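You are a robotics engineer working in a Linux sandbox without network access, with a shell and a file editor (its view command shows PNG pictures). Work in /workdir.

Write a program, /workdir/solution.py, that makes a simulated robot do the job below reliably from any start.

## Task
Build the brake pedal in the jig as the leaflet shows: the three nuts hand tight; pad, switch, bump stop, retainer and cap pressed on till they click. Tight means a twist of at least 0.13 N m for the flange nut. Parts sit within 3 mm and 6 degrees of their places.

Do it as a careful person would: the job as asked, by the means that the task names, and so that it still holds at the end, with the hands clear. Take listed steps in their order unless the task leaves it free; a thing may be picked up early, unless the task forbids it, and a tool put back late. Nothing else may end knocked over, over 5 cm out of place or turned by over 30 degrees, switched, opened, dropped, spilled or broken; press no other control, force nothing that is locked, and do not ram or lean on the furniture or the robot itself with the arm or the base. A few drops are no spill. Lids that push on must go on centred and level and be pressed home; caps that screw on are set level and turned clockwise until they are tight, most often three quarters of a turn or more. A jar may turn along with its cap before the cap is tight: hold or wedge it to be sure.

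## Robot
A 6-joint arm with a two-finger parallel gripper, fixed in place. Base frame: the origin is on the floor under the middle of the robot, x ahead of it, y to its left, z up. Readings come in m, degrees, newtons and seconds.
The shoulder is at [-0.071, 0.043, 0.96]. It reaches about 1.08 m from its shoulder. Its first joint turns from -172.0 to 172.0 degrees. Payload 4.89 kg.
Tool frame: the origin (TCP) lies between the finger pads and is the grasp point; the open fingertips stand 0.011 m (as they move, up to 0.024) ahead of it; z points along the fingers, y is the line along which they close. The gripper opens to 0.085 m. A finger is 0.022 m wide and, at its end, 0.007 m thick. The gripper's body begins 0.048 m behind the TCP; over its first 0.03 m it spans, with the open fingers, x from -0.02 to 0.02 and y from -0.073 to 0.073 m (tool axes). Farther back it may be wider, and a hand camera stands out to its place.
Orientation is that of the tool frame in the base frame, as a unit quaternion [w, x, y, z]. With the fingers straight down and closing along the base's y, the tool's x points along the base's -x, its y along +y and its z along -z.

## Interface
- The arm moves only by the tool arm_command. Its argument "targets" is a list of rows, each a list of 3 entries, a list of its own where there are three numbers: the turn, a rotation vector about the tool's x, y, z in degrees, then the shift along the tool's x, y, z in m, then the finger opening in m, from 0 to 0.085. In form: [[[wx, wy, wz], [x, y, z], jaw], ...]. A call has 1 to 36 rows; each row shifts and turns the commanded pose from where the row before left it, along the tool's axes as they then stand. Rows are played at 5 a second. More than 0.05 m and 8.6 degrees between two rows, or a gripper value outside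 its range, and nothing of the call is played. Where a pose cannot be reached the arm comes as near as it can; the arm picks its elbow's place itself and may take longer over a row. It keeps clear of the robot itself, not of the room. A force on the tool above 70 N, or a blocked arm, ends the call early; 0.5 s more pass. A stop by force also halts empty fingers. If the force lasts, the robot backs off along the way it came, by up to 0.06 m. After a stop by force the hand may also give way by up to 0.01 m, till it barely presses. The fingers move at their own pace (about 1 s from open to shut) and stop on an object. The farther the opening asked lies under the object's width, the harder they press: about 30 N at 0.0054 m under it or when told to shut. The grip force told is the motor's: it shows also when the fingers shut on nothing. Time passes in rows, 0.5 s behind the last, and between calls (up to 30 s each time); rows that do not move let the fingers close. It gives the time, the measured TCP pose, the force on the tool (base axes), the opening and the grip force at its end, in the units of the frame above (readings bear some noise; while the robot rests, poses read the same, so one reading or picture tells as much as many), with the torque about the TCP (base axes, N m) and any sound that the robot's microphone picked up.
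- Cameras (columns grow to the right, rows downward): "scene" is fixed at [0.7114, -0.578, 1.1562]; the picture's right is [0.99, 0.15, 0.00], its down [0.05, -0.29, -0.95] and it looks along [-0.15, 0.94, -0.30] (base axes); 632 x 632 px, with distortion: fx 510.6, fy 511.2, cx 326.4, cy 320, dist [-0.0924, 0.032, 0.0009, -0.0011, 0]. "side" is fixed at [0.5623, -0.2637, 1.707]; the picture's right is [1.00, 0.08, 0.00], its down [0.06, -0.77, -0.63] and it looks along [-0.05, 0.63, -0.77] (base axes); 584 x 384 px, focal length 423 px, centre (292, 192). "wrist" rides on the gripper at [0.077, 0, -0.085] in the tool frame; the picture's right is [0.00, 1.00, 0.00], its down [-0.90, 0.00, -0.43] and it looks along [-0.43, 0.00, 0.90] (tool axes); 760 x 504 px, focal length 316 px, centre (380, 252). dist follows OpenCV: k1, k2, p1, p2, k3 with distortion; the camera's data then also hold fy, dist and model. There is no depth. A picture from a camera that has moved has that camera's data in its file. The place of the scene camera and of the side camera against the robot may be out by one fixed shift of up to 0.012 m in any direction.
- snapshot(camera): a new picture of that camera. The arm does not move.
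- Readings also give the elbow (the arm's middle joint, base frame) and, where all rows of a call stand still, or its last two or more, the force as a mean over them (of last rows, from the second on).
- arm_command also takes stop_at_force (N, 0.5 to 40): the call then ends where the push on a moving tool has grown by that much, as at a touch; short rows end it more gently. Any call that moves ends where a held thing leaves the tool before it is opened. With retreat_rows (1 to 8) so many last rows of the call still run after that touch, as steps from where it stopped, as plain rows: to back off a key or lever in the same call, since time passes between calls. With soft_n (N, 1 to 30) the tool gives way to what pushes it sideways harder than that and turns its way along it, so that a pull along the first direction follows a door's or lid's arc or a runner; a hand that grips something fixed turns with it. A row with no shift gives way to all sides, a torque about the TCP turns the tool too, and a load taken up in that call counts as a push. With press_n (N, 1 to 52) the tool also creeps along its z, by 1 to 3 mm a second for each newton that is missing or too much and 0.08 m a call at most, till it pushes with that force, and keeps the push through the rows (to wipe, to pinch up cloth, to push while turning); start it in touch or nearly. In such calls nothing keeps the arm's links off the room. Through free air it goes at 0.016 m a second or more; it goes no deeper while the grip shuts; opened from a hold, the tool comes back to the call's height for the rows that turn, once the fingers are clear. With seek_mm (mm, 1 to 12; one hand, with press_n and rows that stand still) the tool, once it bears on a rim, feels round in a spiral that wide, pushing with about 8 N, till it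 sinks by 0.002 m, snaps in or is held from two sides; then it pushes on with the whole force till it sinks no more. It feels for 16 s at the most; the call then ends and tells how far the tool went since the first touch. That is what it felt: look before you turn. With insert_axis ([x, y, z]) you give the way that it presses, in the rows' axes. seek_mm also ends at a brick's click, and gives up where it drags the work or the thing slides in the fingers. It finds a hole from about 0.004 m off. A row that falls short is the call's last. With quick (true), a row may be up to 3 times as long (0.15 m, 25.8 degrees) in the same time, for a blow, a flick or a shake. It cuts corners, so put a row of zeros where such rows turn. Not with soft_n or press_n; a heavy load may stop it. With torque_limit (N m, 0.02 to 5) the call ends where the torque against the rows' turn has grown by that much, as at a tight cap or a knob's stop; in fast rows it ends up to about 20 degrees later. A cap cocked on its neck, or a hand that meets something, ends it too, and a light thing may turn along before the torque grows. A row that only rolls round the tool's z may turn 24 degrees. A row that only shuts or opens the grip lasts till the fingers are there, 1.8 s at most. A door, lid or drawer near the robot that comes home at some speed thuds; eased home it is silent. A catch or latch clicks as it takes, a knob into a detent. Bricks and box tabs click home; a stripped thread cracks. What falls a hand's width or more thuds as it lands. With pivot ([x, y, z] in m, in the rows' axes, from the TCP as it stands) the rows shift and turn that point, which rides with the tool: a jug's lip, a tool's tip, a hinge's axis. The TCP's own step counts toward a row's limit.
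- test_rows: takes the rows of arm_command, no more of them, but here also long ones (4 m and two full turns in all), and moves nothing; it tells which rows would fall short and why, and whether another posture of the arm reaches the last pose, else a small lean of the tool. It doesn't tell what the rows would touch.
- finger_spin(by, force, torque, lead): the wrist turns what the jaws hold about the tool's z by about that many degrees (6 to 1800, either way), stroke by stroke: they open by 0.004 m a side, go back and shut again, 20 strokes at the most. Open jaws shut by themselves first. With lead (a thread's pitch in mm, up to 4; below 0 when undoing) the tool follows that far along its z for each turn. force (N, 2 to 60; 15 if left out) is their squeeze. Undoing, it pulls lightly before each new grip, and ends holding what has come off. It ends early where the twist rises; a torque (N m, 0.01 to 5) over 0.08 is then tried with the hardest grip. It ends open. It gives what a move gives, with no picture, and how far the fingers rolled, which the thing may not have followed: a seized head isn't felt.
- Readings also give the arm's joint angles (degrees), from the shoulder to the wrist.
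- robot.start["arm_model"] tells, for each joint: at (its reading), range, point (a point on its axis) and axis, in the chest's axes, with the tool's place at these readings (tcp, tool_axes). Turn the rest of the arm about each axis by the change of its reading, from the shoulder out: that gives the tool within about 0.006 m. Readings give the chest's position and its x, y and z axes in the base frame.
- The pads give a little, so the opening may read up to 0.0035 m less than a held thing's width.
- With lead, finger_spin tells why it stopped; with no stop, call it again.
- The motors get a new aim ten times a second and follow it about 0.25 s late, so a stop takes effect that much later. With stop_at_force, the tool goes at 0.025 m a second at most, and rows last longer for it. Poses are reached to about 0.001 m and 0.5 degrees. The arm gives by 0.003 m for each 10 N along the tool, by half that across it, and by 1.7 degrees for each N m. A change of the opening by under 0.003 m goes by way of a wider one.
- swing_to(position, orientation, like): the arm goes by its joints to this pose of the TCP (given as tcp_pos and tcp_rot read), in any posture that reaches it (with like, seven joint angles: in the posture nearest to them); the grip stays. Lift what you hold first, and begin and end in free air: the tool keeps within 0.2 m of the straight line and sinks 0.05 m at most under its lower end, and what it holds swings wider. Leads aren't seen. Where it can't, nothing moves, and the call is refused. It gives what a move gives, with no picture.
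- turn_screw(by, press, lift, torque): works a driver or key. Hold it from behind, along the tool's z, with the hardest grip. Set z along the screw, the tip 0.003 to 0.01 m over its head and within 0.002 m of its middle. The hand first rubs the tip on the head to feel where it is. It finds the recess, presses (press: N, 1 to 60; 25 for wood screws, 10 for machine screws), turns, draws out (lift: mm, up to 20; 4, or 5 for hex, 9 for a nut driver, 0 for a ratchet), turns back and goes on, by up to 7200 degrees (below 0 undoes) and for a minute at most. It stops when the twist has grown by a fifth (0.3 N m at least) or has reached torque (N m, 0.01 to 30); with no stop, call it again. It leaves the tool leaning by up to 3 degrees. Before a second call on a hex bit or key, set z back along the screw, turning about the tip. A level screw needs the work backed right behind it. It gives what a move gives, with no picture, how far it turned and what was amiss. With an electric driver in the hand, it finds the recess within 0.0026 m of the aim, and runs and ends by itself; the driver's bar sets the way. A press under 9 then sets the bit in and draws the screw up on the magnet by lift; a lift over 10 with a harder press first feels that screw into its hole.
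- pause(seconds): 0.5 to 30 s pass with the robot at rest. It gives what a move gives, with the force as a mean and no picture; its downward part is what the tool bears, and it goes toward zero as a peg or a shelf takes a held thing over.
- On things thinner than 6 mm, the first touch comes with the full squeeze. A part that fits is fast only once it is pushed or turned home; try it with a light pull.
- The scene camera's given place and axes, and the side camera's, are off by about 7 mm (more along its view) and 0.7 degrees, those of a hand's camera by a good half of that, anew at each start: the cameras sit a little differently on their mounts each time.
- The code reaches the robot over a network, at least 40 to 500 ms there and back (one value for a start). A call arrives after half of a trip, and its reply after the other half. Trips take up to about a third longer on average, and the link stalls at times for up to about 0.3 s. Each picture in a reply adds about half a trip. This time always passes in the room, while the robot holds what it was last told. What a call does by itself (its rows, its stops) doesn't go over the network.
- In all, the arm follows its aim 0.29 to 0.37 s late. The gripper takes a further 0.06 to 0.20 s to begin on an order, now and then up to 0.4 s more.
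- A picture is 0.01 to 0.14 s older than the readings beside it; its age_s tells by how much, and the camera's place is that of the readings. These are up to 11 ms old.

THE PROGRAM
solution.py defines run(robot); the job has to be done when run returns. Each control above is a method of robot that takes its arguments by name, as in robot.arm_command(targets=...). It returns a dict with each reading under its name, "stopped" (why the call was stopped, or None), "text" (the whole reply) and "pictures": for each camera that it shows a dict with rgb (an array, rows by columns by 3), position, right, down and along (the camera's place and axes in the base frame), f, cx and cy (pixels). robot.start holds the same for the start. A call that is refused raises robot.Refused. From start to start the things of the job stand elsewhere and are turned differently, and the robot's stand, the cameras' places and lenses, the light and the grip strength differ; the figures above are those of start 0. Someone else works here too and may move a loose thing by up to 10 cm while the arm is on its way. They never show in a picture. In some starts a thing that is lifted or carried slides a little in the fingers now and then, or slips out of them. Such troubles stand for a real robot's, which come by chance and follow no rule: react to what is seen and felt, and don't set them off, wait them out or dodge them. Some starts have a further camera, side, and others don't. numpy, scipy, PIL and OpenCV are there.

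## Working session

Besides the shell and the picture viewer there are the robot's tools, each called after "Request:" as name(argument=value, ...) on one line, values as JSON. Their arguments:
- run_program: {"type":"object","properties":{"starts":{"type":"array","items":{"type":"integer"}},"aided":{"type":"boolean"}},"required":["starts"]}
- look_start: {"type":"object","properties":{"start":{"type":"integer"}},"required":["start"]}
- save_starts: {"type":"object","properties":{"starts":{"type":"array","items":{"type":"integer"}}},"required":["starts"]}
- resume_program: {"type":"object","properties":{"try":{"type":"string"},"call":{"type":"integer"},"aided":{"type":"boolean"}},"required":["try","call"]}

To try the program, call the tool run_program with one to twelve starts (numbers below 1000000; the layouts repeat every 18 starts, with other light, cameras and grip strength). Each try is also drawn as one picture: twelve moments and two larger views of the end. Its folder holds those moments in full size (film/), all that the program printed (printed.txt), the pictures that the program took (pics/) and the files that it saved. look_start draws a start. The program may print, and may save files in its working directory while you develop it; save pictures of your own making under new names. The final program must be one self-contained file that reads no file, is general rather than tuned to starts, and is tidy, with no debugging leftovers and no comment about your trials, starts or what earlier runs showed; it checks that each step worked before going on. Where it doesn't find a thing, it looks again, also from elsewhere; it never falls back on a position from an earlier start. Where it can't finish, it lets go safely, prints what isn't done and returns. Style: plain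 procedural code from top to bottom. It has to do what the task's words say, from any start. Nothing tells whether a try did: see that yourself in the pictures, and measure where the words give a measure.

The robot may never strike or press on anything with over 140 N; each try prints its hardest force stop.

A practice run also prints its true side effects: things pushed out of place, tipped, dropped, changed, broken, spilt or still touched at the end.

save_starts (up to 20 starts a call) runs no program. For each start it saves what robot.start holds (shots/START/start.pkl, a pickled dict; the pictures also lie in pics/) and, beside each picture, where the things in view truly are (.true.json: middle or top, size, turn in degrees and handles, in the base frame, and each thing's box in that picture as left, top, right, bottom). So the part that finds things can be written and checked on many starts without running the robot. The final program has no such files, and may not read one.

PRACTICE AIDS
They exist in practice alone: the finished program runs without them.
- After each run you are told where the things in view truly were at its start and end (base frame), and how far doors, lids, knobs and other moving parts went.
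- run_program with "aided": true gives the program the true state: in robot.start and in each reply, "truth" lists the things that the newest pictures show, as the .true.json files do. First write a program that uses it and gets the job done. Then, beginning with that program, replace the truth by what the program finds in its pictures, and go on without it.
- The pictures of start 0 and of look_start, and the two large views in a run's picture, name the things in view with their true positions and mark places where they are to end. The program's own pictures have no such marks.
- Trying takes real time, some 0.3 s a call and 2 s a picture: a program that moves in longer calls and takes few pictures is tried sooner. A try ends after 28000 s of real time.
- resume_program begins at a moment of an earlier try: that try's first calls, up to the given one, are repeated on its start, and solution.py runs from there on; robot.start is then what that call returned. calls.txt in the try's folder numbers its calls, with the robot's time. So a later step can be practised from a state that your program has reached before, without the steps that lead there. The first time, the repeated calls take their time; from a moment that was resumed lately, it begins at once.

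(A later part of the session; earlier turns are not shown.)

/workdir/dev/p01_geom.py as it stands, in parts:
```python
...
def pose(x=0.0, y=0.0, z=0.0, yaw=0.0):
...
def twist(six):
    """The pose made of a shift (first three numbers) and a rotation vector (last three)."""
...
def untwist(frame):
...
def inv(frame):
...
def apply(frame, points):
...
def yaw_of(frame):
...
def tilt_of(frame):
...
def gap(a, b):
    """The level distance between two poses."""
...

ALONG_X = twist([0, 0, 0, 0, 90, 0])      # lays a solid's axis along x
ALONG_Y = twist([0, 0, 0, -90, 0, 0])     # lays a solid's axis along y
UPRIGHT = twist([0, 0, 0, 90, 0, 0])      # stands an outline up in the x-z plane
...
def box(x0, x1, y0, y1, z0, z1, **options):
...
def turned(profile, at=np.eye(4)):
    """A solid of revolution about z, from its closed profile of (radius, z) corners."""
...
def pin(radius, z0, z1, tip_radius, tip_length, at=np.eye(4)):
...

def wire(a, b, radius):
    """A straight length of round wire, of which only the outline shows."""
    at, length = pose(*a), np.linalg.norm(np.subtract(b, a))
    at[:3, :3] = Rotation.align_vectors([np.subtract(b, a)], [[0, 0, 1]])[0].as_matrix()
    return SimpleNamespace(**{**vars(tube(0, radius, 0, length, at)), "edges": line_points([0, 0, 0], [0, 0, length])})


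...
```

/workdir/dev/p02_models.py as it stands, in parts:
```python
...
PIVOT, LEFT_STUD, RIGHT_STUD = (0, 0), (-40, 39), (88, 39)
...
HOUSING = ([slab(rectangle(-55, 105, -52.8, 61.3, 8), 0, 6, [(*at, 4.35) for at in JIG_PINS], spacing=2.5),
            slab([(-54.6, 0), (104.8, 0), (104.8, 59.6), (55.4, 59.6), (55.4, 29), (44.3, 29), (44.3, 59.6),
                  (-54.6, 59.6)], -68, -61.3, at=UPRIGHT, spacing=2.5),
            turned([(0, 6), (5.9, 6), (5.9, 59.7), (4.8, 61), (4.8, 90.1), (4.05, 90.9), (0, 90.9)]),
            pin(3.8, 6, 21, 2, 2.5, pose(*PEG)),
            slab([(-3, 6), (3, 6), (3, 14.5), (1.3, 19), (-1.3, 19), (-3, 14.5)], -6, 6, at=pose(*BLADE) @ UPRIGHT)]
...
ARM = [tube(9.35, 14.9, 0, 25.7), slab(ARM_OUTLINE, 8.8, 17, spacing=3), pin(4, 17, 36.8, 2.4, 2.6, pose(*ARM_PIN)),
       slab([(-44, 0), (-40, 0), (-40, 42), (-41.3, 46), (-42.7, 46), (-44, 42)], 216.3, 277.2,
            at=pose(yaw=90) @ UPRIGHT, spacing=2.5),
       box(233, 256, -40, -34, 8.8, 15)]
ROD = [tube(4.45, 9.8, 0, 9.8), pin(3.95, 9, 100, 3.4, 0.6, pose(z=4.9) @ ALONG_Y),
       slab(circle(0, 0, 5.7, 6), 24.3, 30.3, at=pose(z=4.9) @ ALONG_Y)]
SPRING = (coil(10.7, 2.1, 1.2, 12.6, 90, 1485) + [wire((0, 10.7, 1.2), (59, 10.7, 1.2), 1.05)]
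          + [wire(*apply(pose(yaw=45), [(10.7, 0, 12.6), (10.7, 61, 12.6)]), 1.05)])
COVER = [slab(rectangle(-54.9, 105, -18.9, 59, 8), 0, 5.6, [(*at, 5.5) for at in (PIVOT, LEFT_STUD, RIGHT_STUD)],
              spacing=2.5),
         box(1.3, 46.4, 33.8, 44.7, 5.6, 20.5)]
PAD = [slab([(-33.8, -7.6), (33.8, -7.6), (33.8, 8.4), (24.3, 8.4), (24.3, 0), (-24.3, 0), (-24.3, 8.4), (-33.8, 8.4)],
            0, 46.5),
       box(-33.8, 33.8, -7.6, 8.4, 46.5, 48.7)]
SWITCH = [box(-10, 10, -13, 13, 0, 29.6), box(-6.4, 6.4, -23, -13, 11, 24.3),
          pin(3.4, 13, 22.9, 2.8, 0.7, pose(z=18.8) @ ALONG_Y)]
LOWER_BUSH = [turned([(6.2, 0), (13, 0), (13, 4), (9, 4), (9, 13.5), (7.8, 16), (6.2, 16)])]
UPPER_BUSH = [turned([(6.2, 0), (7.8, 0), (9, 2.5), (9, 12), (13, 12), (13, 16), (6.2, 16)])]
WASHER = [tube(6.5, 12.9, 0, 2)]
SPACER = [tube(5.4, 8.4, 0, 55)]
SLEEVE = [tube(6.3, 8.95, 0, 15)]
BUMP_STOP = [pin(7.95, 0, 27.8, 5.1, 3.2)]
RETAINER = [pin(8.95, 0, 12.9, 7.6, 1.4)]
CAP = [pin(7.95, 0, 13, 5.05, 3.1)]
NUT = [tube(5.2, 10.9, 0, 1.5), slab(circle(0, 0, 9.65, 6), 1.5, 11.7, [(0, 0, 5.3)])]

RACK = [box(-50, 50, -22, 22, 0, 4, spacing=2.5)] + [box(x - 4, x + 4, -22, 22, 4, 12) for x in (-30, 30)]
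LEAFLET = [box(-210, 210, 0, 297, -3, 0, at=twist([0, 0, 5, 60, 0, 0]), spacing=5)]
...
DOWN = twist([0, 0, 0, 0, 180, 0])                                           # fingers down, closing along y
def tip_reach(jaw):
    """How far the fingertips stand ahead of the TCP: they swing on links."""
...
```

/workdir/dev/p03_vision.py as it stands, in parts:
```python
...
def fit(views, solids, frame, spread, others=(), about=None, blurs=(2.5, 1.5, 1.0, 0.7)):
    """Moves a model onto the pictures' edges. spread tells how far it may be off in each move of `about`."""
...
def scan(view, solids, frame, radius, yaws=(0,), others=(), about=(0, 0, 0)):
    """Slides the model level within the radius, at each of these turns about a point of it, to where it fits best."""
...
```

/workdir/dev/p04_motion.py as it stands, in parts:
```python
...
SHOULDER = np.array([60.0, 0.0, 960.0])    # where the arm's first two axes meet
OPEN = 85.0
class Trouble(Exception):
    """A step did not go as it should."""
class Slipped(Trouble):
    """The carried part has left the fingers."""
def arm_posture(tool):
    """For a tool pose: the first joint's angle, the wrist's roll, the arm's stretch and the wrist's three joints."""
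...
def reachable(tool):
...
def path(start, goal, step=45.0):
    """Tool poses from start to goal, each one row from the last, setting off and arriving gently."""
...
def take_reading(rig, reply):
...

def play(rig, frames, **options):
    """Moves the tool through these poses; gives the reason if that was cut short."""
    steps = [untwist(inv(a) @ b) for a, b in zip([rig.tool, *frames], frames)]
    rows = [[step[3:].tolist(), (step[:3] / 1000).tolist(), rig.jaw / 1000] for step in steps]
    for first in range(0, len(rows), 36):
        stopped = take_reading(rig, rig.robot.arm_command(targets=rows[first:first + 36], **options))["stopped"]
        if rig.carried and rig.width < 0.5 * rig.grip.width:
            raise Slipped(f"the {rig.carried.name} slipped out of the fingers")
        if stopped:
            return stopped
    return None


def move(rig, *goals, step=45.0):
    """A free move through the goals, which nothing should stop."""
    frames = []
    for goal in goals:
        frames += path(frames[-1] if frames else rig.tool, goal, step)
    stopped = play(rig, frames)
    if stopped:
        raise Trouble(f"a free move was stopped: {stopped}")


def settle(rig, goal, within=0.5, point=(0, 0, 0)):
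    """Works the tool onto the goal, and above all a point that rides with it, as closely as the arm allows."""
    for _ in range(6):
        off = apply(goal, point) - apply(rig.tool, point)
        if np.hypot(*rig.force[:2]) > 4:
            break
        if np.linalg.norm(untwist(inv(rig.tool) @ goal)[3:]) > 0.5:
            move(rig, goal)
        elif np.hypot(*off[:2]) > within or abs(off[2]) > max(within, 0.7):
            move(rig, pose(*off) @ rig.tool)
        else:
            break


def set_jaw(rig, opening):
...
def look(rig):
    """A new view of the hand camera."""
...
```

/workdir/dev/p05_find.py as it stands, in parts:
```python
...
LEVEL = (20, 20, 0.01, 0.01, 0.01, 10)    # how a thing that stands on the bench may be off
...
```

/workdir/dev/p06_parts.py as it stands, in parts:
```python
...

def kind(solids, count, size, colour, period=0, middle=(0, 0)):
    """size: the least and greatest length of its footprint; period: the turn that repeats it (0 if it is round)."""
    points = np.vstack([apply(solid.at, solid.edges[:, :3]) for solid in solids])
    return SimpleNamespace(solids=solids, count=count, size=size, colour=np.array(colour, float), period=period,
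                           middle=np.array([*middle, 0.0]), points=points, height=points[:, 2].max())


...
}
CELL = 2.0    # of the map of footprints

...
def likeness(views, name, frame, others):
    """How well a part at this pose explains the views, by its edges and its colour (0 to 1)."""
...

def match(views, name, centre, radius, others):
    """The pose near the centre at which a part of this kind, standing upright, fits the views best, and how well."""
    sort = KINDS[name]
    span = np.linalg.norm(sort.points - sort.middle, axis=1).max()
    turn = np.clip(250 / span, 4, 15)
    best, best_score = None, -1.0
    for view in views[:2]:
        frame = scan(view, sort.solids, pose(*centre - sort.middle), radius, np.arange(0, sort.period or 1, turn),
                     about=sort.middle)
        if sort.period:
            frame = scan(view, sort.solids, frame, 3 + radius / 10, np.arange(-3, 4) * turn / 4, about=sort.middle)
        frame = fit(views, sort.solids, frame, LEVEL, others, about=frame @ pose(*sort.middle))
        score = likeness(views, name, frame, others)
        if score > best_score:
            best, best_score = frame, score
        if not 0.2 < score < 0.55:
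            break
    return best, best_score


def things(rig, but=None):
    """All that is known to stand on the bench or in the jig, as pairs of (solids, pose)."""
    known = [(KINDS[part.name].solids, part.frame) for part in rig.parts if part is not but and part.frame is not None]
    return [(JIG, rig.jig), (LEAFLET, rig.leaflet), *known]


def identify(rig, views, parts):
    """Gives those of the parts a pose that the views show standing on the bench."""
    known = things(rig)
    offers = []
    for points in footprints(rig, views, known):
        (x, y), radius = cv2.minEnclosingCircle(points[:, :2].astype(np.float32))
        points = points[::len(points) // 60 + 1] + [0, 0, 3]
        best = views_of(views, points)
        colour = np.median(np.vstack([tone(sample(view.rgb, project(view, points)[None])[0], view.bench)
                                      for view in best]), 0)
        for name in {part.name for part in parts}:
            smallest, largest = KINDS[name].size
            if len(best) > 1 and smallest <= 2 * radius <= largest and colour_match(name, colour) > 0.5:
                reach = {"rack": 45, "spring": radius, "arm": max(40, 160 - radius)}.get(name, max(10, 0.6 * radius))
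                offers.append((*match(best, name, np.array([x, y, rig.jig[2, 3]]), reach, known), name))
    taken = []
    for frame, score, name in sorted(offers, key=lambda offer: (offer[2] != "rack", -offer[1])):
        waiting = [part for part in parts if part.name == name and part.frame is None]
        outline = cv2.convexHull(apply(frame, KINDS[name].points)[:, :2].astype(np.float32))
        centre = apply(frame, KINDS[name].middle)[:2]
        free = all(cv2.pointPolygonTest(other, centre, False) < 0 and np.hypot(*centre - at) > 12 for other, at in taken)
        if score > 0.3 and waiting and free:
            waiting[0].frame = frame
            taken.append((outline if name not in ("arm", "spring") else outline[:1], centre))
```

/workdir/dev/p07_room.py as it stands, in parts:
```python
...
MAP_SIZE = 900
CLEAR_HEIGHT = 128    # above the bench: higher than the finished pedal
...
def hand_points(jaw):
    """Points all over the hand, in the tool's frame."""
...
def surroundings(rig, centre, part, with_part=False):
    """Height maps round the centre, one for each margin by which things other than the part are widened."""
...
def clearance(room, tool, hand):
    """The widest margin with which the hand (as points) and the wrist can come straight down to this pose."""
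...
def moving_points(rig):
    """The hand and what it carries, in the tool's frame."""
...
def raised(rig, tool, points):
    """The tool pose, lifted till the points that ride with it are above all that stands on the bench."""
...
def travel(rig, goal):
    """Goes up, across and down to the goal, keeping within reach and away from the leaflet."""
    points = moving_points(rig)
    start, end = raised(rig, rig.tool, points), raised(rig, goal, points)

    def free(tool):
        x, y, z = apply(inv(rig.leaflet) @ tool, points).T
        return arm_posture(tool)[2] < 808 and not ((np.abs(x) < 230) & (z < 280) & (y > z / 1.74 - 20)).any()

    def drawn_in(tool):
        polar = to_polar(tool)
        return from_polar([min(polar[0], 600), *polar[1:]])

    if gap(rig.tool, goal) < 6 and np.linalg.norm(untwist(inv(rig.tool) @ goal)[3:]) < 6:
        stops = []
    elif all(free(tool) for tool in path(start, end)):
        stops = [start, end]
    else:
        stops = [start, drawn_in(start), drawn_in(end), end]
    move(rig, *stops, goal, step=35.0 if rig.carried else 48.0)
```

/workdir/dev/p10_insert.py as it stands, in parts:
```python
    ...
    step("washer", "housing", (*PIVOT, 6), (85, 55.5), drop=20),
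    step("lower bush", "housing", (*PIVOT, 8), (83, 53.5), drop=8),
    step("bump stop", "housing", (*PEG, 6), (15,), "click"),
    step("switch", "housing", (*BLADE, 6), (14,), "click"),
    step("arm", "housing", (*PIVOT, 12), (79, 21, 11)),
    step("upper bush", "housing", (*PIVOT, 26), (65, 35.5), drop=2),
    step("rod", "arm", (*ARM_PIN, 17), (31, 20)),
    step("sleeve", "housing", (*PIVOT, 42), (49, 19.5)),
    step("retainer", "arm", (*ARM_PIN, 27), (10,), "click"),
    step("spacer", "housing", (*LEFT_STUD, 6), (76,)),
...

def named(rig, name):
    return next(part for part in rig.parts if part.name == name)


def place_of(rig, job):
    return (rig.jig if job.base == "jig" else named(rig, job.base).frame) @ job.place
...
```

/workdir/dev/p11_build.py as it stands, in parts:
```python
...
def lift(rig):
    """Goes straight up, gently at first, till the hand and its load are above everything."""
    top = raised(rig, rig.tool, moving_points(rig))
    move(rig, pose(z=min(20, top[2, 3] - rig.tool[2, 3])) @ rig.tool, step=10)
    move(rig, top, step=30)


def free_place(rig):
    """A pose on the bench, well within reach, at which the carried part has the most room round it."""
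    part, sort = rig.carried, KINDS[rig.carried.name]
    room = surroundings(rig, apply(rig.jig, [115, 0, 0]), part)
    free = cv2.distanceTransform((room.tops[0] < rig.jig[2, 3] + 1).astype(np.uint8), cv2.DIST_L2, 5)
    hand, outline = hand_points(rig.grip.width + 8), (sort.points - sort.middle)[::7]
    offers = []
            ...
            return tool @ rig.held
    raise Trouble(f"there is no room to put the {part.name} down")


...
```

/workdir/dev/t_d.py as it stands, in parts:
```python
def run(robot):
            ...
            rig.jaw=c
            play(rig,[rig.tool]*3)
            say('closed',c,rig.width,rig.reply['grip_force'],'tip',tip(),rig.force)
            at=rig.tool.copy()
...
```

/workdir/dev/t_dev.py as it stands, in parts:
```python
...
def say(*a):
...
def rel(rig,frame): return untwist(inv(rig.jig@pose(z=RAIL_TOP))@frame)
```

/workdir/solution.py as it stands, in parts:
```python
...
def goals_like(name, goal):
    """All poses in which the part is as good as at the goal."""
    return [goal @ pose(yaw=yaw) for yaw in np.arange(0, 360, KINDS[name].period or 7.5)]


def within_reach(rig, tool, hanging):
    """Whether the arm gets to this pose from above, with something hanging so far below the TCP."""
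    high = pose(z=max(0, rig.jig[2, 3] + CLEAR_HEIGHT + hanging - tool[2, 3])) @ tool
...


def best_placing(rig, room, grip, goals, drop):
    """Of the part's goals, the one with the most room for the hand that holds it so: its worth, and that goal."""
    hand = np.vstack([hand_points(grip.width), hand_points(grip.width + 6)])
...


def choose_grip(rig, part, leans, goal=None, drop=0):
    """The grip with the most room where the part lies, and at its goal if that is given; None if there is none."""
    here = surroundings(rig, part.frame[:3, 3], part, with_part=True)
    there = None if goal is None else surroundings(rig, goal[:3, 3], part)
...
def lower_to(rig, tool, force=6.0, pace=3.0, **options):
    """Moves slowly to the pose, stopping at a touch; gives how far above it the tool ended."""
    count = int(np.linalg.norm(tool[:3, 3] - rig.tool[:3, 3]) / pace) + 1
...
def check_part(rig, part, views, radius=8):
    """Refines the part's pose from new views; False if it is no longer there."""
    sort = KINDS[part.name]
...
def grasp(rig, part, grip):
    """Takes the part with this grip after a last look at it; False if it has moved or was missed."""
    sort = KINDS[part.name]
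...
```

View /workdir/m.png

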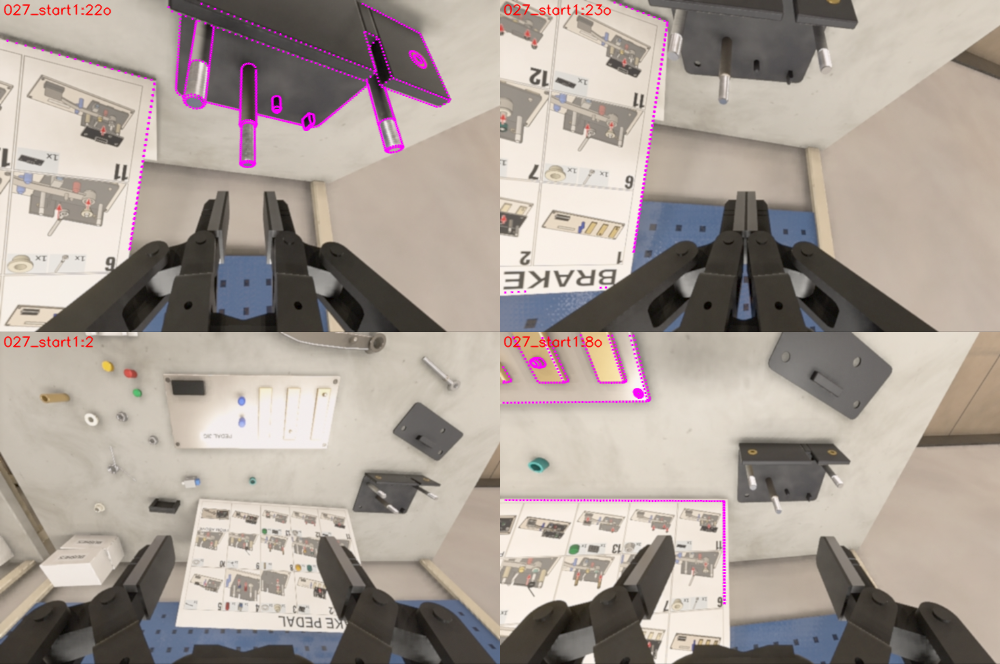

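```bash
cd /workdir/dev; mkdir -p old5; cp p*.py old5/
python - <<'E'
import re
def sub(f,a,b,n=1):
    s=open(f).read();assert s.count(a)>=1,(f,a);open(f,'w').write(s.replace(a,b) if n==0 else s.replace(a,b,n))
# models
sub('p01_geom.py','''def wire(a, b, radius):''','''def thimble(radius, height, top_radius, taper, bore, depth):
    return turned([(bore, 0), (radius, 0), (radius, height - taper), (top_radius, height), (0, height), (0, depth),
                   (bore, depth)])


def wire(a, b, radius):''')
sub('p02_models.py','''BUMP_STOP = [pin(7.95, 0, 27.8, 5.1, 3.2)]
RETAINER = [pin(8.95, 0, 12.9, 7.6, 1.4)]
CAP = [pin(7.95, 0, 13, 5.05, 3.1)]''','''BUMP_STOP = [thimble(7.95, 27.8, 5.1, 3.2, 4.3, 16)]
RETAINER = [thimble(8.95, 12.9, 7.6, 1.4, 4.4, 10.5)]
CAP = [thimble(7.95, 13, 5.05, 3.1, 5.2, 9.5)]''')
sub('p02_models.py','''RACK = [box(-50, 50, -22, 22, 0, 4, spacing=2.5)] + [box(x - 4, x + 4, -22, 22, 4, 12) for x in (-30, 30)]''',
'''BARS, RACK_FLOOR, BAR_TOP = (-29, 29), 4, 12
RACK = [box(-49.7, 49.7, -21.7, 21.7, 0, 3.2, spacing=2.5)] + [box(x - 4, x + 4, -22, 22, 3.2, 11.5) for x in BARS]''')
# motion
sub('p04_motion.py','''def play(rig, frames, **options):''','''def check_hold(rig):
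    """Raises Slipped if the fingers have lost their load."""
    if rig.reply["grip_force"] < 1:
        take_reading(rig, rig.robot.pause(seconds=1.5))
    if rig.reply["grip_force"] < 1 or rig.width < 0.6 * rig.grip.width:
        raise Slipped(f"the {rig.carried.name} slipped out of the fingers")


def play(rig, frames, **options):''')
sub('p04_motion.py','''        if rig.carried and rig.width < 0.5 * rig.grip.width:
            raise Slipped(f"the {rig.carried.name} slipped out of the fingers")
''','''        if rig.carried:
            check_hold(rig)
''')
sub('p04_motion.py','''    """A free move through the goals, which nothing should stop."""
    frames = []
    for goal in goals:
        frames += path(frames[-1] if frames else rig.tool, goal, step)
    stopped = play(rig, frames)
    if stopped:''','''    """A free move through the goals. It is taken up again after the stop that tells of a lost load."""
    for _ in range(3):
        frames = []
        for goal in goals:
            frames += path(frames[-1] if frames else rig.tool, goal, step)
        stopped = play(rig, frames)
        if "left the tool" not in str(stopped):
            break
    if stopped:''')
# parts
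s=open('p06_parts.py').read()
a=s.index('def kind(');b=s.index('CELL = 2.0')
s=s[:a]+'''def kind(solids, count, size, colour, period=0, middle=(0, 0), tips=()):
    """size: the least and greatest length of its footprint; period: the turn that repeats it (0 if it is round);
    tips: the turns about its x and y by which it can come to lie otherwise than upright."""
    points = np.vstack([apply(solid.at, solid.edges[:, :3]) for solid in solids])
    height = points[:, 2].max()
    middle = np.array([*middle, height / 2])
    rests = []
    for tip in [(0, 0), *tips]:
        lying = twist([0, 0, 0, *tip, 0]) @ pose(*-middle)
        lying = pose(z=-apply(lying, points)[:, 2].min()) @ lying
        rests += [(pose(yaw=yaw) @ lying, 180) for yaw in (0, 180)] if 0 < tilt_of(lying) < 179 else [(lying, period)]
    return SimpleNamespace(solids=solids, count=count, size=size, colour=np.array(colour, float), period=period,
                           middle=middle, points=points, height=height, rests=rests)


SIDE, OVER, FRONT, BACK = (0, 90), (0, 180), (90, 0), (-90, 0)

# Colours are given against the bench's: the log of brightness, of red over green and of blue over green.
KINDS = {
    "housing": kind(HOUSING, 1, (130, 420), (-1.05, 0, 0.06), 360, (25, 8)),
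    "cover": kind(COVER, 1, (130, 420), (-0.95, 0, 0.06), 360, (25, 20)),
    "arm": kind(ARM, 1, (70, 420), (-0.5, 0.03, -0.03), 360, (131, -18)),
    "rack": kind(RACK, 1, (40, 200), (0.15, 0, 0.02), 180),
    "rod": kind(ROD, 1, (60, 200), (-0.2, 0, 0.03), 360, (0, 45)),
    "pad": kind(PAD, 1, (50, 200), (-1.4, 0, 0), 360, tips=(FRONT, BACK, OVER)),
    "switch": kind(SWITCH, 1, (20, 100), (0, 0, 0.04), 360, tips=(SIDE, (0, -90), FRONT, (-62, 0), OVER)),
    "spring": kind(SPRING, 1, (14, 120), (-0.15, 0, 0.03), 360),
    "spacer": kind(SPACER, 2, (10, 110), (-0.45, 0.15, -0.36), tips=(SIDE,)),
    "bump stop": kind(BUMP_STOP, 1, (10, 90), (-0.8, 1.0, -0.07), tips=(SIDE, OVER)),
    "retainer": kind(RETAINER, 1, (10, 90), (-0.27, 0.17, -1.0), tips=(SIDE, OVER)),
    "sleeve": kind(SLEEVE, 1, (10, 90), (-0.8, -0.55, 0), tips=(SIDE,)),
    "cap": kind(CAP, 1, (10, 90), (-0.6, -0.78, -0.5), tips=(SIDE, OVER)),
    "lower bush": kind(LOWER_BUSH, 1, (14, 80), (0, 0, -0.05), tips=((0, 113), OVER)),
    "upper bush": kind(UPPER_BUSH, 1, (14, 80), (0.28, 0, 0), tips=((0, 67), OVER)),
    "nut": kind(NUT, 3, (12, 80), (-0.18, 0, 0.04), 60, tips=((0, 104), OVER)),
    "washer": kind(WASHER, 2, (14, 80), (0, 0, 0.03)),
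}
'''+s[b:]
a=s.index('def match(');b=s.index('def things(')
s=s[:a]+'''def middle_of(name, frame):
    return apply(frame, KINDS[name].middle)


def match(views, name, rest, centre, radius, others):
    """The pose near the centre at which a part of this kind, lying so, fits the views best, and how well."""
    sort, (lying, period) = KINDS[name], rest
    span = np.linalg.norm((sort.points - sort.middle)[:, :2], axis=1).max()
    turn = np.clip(250 / span, 4, 15)
    best, best_score = None, -1.0
    for view in views[:2]:
        frame = scan(view, sort.solids, pose(*centre) @ lying, radius, np.arange(0, period or 1, turn), about=sort.middle)
        if period:
            frame = scan(view, sort.solids, frame, 3 + radius / 10, np.arange(-3, 4) * turn / 4, about=sort.middle)
        frame = fit(views, sort.solids, frame, LEVEL, others, about=pose(*middle_of(name, frame)))
        score = likeness(views, name, frame, others)
        if score > best_score:
            best, best_score = frame, score
        if not 0.2 < score < 0.55:
            break
    return best, best_score


'''+s[b:]
s=s.replace('''def identify(rig, views, parts):
    """Gives those of the parts a pose that the views show standing on the bench."""''','''def identify(rig, views, parts, upright=False):
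    """Gives those of the parts a pose that the views show on the bench."""''')
s=s.replace('''                offers.append((*match(best, name, np.array([x, y, rig.jig[2, 3]]), reach, known), name))''','''                offers += [(*match(best, name, rest, (x, y, rig.jig[2, 3]), reach, known), name)
                           for rest in KINDS[name].rests[:1 if upright else None]]''')
s=s.replace("centre = apply(frame, KINDS[name].middle)[:2]","centre = middle_of(name, frame)[:2]")
s=s.replace('''def things(rig, but=None):''','''def named(rig, name):
    return next(part for part in rig.parts if part.name == name)


def things(rig, but=None):''')
open('p06_parts.py','w').write(s)
sub('p10_insert.py','''def named(rig, name):
    return next(part for part in rig.parts if part.name == name)


''','')
E
cat > p08_handle.py <<'E'


# ---------------------------------------------------------------- taking hold of a part

ALL_ROUND = range(0, 180, 10)
STEEP, ANY_LEAN = (0, 10, -10), range(-48, 49, 6)

# Ways to hold each kind, best first: x, y, height of the fingertips, width, and the lines along which they may close.
GRIPS = {
    "housing": [(25, 64.65, 30, 6.7, [90]), (*PIVOT, 62.5, 9.6, range(10, 90, 10)),
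                (*LEFT_STUD, 50, 9.6, (150, 160, 170, 180)), (*RIGHT_STUD, 50, 9.6, (0, 10, 20, 30))],
    "washer": [(0, 0, -1.8, 25.8, ALL_ROUND)],
    "lower bush": [(0, 0, 6, 18, ALL_ROUND)],
    "bump stop": [(0, 0, 10, 15.9, ALL_ROUND)],
    "switch": [(0, 0, 10, 20, [0])],
    "arm": [(111, 0.55, 4, 24, [90.5])],
    "upper bush": [(0, 0, 11, 26, ALL_ROUND)],
    "rod": [(-4.3, -5.5, 1.5, 19.6, [142]), (0, 0, 1.5, 19.6, (-15, 0, 15)), (0, 42, 1.5, 8, [0])],
    "sleeve": [(0, 0, 2.5, 17.9, ALL_ROUND)],
    "retainer": [(0, 0, 2, 17.9, ALL_ROUND)],
    "spacer": [(0, 0, 38, 16.8, ALL_ROUND)],
    "spring": [(0, 0, 2.5, 23, [158]), (0, 0, 3.5, 23, ALL_ROUND)],
    "cover": [(24, 39.25, 7, 12, [90])],
    "nut": [(0, 0, 3, 16.7, (0, 60, 120))],
    "pad": [(0, 0.4, 22, 68, [0]), (0, 0.4, 28, 16.5, [90])],
    "cap": [(0, 0, 2, 16, ALL_ROUND)],
}


def make_grip(tool, width, cost, under=4.5, shut=0.0, rest=np.eye(4)):
    """tool: its pose in the part's frame; under: how much less than the width the opening may read;
    shut: the opening asked for; rest: how the part is turned when it is put aside."""
    return SimpleNamespace(tool=tool, width=width, cost=cost, under=under, shut=shut, rest=rest)


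def hand_at(point, heading, lean, flip, along, depth, width):
    """The tool pose that leans back towards the heading and has the point between its pads, so far from their middle
    and their tips. A flip of 180 puts the camera on the low side."""
    return (pose(*point, heading) @ twist([0, 0, 0, 0, lean, 0]) @ pose(yaw=flip) @ DOWN
            @ pose(along, 0, depth - tip_reach(width)))


def plain_grips(name, leans):
    """Grips for an upright part. A leaning hand holds it near the low corner of its pads."""
    for rank, (x, y, z, width, lines) in enumerate(GRIPS[name]):
        for heading in np.r_[np.array(lines) - 90, np.array(lines) + 90]:
            for lean in leans:
                sine = np.sin(np.radians(lean))
                along = 11 * sine / (0.15 + abs(sine))
                tool = hand_at((x, y, z + (11 - abs(along)) * abs(sine)), heading, lean, 0, along, 0, width)
                yield make_grip(tool, width, 4 * rank + 0.3 * abs(lean))


def pinches():
    """Grips for a washer with no room under it: the fingertips are too round for its edge, but their corners hold it
    if they close gently."""
    for heading in range(0, 360, 10):
        yield make_grip(hand_at((0, 0, 2.2), heading, 40, 0, 10.4, 2, 25.8), 25.8, 0, shut=23.2)
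        yield make_grip(hand_at((0, 0, 2.2), heading, 36, 180, -10.4, 2, 25.8), 25.8, 2, shut=23.2)


def righting_grips(part):
    """Grips for a part that has tipped over. The hand leans towards its top and ends leaning the other way, which
    gives it up to a quarter turn; where there is no room for that, it only moves the part."""
    sort, tilt = KINDS[part.name], tilt_of(part.frame)
    point = apply(part.frame, [0, 0, sort.height * (0.3 if tilt > 135 else 0.7)])
    if tilt > 135:
        headings = yaw_of(part.frame) + 90 + np.arange(0, 360, 180 if sort.period == 360 else 30)
    else:
        headings = [np.degrees(np.arctan2(part.frame[1, 2], part.frame[0, 2]))]
    ways = [(54, 0, 92), (38, 180, 92)] + [(lean, flip, 0) for lean in (0, -20, 20, -40) for flip in (0, 180)]
    for heading in headings:
        across = apply(pose(yaw=heading), [0, 1, 0])
        width = np.ptp(apply(part.frame, sort.points) @ across)
        for lean, flip, turn in ways:
            rest = twist([0, 0, 0, *(-min(turn, tilt) * across)]) @ part.frame
            for along in range(-8, 9, 2):
                for depth in (3.5, 6, 9):
                    tool = inv(part.frame) @ hand_at(point, heading, lean, flip, along, depth, width)
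                    corners = apply(rest @ tool, [(x, 0, tip_reach(width)) for x in (-11, 11)])
                    fall = max(0, apply(rest, sort.points)[:, 2].min() - corners[:, 2].min())
                    cost = fall - 0.2 * depth + 0.1 * abs(along) + (0 if turn else 25 + 0.1 * abs(lean))
                    yield make_grip(tool, width, cost, under=11, rest=rest)


def goals_like(name, goal):
    """All poses in which the part is as good as at the goal."""
    return [goal @ pose(yaw=yaw) for yaw in np.arange(0, 360, KINDS[name].period or 7.5)]


def within_reach(rig, tool, hanging):
    """Whether the arm gets to this pose from above, with something hanging so far below the TCP."""
    high = pose(z=max(0, rig.jig[2, 3] + CLEAR_HEIGHT + hanging - tool[2, 3])) @ tool
    return reachable(tool) and reachable(high)


def best_placing(rig, room, grip, goals, drop):
    """Of the part's goals, the one with the most room for the hand that holds it so: its worth, and that goal."""
    hand = np.vstack([hand_points(grip.width), hand_points(grip.width + 6)])
    best = (0, None)
    for goal in goals:
        tool = pose(z=drop) @ goal @ grip.tool
        if within_reach(rig, tool, grip.tool[2, 3]):
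            margin = clearance(room, tool, hand)
            worth = margin and margin + 1 - abs(arm_posture(tool)[1]) / 180
            best = max(best, (worth, goal), key=lambda entry: entry[0])
    return best


def choose_grip(rig, part, grips, goal=None, drop=0):
    """The grip with the most room where the part lies, and at its goal if that is given; None if there is none.
    Grips like those that failed on this part count for less."""
    here = surroundings(rig, part.frame[:3, 3], part, with_part=True)
    there = None if goal is None else surroundings(rig, goal[:3, 3], part)
    hands, placings = {}, {}
    best, best_worth = None, -np.inf
    for grip in grips:
        tool = part.frame @ grip.tool
        if abs(tool[2, 1]) > 0.05 or not within_reach(rig, tool, tool[2, 3] - rig.jig[2, 3]):
            continue
        cost = grip.cost + abs(arm_posture(tool)[1]) / 180
        cost += sum(max(0, 5 - turn_between(tool, failed) / 15) for failed in part.failed)
        for spare in (12, 7):
            if (grip.width, spare) not in hands:
                hands[grip.width, spare] = np.vstack([hand_points(grip.width + more) for more in (3.5, spare)])
            margin = clearance(here, tool, hands[grip.width, spare])
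            if margin and there:
                key = (grip.cost, *grip.tool[2].round(2), yaw_of(grip.tool) if KINDS[part.name].period == 360 else 0)
                if key not in placings:
                    placings[key] = best_placing(rig, there, grip, goals_like(part.name, goal), drop)[0]
                margin = min(margin, 2 * placings[key])
            worth = min(margin, 5) + 0.1 * margin + 0.3 * spare - cost
            if margin and worth > best_worth:
                best, best_worth = SimpleNamespace(**vars(grip), opening=grip.width + spare, margin=margin), worth
    return best


def lower_to(rig, tool, force=6.0, pace=3.0):
    """Moves slowly to the pose, stopping at a touch; gives how far above it the tool ended."""
    count = int(np.linalg.norm(tool[:3, 3] - rig.tool[:3, 3]) / pace) + 1
    change = untwist(inv(rig.tool) @ tool)
    rig.stopped = play(rig, [rig.tool @ twist(change * (k + 1) / count) for k in range(count)], stop_at_force=force)
    return rig.tool[2, 3] - tool[2, 3]


def check_part(rig, part, views):
    """Refines the part's pose from new views; False if it is no longer there."""
    sort, others = KINDS[part.name], things(rig, part)
    may_turn = sort.period or part.name != "washer" and 1 < tilt_of(part.frame) < 179
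    frame = scan(views[0], sort.solids, part.frame, 8, (-4, -2, 0, 2, 4) if may_turn else (0,), others, sort.middle)
    frame = fit(views, sort.solids, frame, (*LEVEL[:5], 10 if may_turn else 0), others,
                about=pose(*middle_of(part.name, frame)))
    if likeness(views, part.name, frame, others) < 0.3:
        return False
    part.frame = frame
    return True


def grasp(rig, part, grip):
    """Takes the part with this grip after a last look at it; False if it has moved or was missed."""
    tool = part.frame @ grip.tool
    lowest = apply(tool, hand_points(grip.opening))[:, 2].min()
    rise = max(apply(part.frame, KINDS[part.name].points)[:, 2].max() + 18 - lowest, 32)
    rig.jaw = min(grip.opening, OPEN)
    travel(rig, pose(z=rise) @ tool)
    settle(rig, pose(z=rise) @ tool, 1.0)
    if not check_part(rig, part, [look(rig)]) or gap(part.frame @ grip.tool, tool) > max(3, grip.margin):
        return False
    tool = part.frame @ grip.tool
    if grip.shut:
        settle(rig, pose(z=8) @ tool, 0.4)
        reached = lower_to(rig, pose(z=-2.5) @ tool, 2.0, 1.0) < 3.5
    else:
        settle(rig, pose(z=rise) @ tool, 1.0)
        reached = lower_to(rig, tool) < 2.5
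        if reached:
            settle(rig, tool, 0.8)
    if reached:
        set_jaw(rig, grip.shut)
    if not (reached and -grip.under < rig.width - grip.width < 2 and rig.reply["grip_force"] > 1.5):
        say('not held', reached, rig.width, rig.reply["grip_force"])
        set_jaw(rig, grip.opening)
        move(rig, pose(z=rise) @ rig.tool)
        return False
    off = untwist(inv(rig.tool) @ tool)
    rig.carried, rig.held, rig.grip = part, twist(off * [1, 0, 1, 0, 1, 0]) @ inv(grip.tool), grip
    part.frame = None
    return True


def let_go(rig):
    rig.carried = None
    set_jaw(rig, rig.grip.width + 6)


def lift(rig):
    """Goes straight up, gently at first, till the hand and its load are above everything."""
    top = raised(rig, rig.tool, moving_points(rig))
    move(rig, pose(z=min(20, top[2, 3] - rig.tool[2, 3])) @ rig.tool, step=10)
    move(rig, top, step=30)


def bench_places(rig, room):
    """Poses for the carried part on the bench, those with the most room round it and well within reach first."""
    sort = KINDS[rig.carried.name]
    lying = pose(*-middle_of(rig.carried.name, rig.grip.rest)) @ rig.grip.rest
    outline = apply(lying, sort.points)
    lowest = min(outline[:, 2].min(), apply(lying @ inv(rig.held), hand_points(rig.width))[:, 2].min())
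    free = cv2.distanceTransform((room.tops[0] < rig.jig[2, 3] + 1).astype(np.uint8), cv2.DIST_L2, 5)
    offers = []
    for x in range(-260, 500, 20):
        for y in range(-170, 200, 20):
            for yaw in range(0, 360, 30):
                middle = rig.jig @ pose(x, y, -lowest, yaw)
                columns, rows = np.clip(apply(middle, outline[::7])[:, :2] - room.corner, 0, MAP_SIZE - 1).astype(int).T
                space, radius = free[rows, columns].min(), gap(middle, pose(*SHOULDER))
                if space > 5 and 400 < radius < 780:
                    worth = min(space, 60) - 0.05 * max(0, radius - 600) - 0.01 * gap(middle, rig.tool)
                    offers.append((worth, middle @ lying))
    return [place for _, place in sorted(offers, key=lambda offer: -offer[0])]


def bar_places(rig):
    """Free poses for a washer on the bars of the rack, with the fingers on either side of the bar."""
    rack, turn = named(rig, "rack").frame, yaw_of(inv(rig.held))
    places = [rack @ pose(x, y, BAR_TOP, yaw - turn) for y in (0, 8, -8) for x in BARS for yaw in (90, 270, 60, 240)]
    return [place for place in places if all(gap(place, other) > 30 for solids, other in things(rig) if solids is WASHER)]


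def put_aside(rig):
    """Puts the carried part down by feel where it can be taken afresh."""
    part = rig.carried
    room, hand = surroundings(rig, apply(rig.jig, [115, 0, 0]), part), hand_points(rig.grip.width + 8)
    for place in (bar_places(rig) if part.name == "washer" else []) + bench_places(rig, room):
        tool = place @ inv(rig.held)
        if within_reach(rig, tool, tool[2, 3] - rig.jig[2, 3]) and clearance(room, pose(z=1.5) @ tool, hand) >= 3:
            break
    else:
        raise Trouble(f"there is no room to put the {part.name} down")
    say('aside', rel(rig, place))
    travel(rig, pose(z=25) @ tool)
    settle(rig, pose(z=25) @ tool, 1.0)
    lower_to(rig, pose(z=5) @ tool)
    if not rig.stopped:
        lower_to(rig, pose(z=0 if rig.grip.shut else -6) @ tool, 3.0, 1.0)
    let_go(rig)
    part.seen = middle_of(part.name, place)
    part.frame = place if np.array_equal(rig.grip.rest, np.eye(4)) else None
    lift(rig)
E
python - <<'E'
def sub(f,a,b,n=1):
    s=open(f).read();assert s.count(a)>=1,(f,a);open(f,'w').write(s.replace(a,b,n))
sub('/workdir/dev/p01_geom.py','''ALONG_X = twist([0, 0, 0, 0, 90, 0])      # lays a solid's axis along x
''','''def turn_between(a, b):
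    return np.linalg.norm(untwist(inv(a) @ b)[3:])


''') if False else None
s=open('/workdir/dev/p01_geom.py').read()
s=s.replace('''ALONG_X = twist([0, 0, 0, 0, 90, 0])      # lays a solid's axis along x
''','''def turn_between(a, b):
    return np.linalg.norm(untwist(inv(a) @ b)[3:])


''')
open('/workdir/dev/p01_geom.py','w').write(s)
sub('/workdir/dev/p04_motion.py','np.linalg.norm(untwist(inv(rig.tool) @ goal)[3:]) > 0.5','turn_between(rig.tool, goal) > 0.5')
sub('/workdir/dev/p07_room.py','np.linalg.norm(untwist(inv(rig.tool) @ goal)[3:]) < 6','turn_between(rig.tool, goal) < 6')
E
grep -n ALONG_X p*.py
```

```text
(no output)
```

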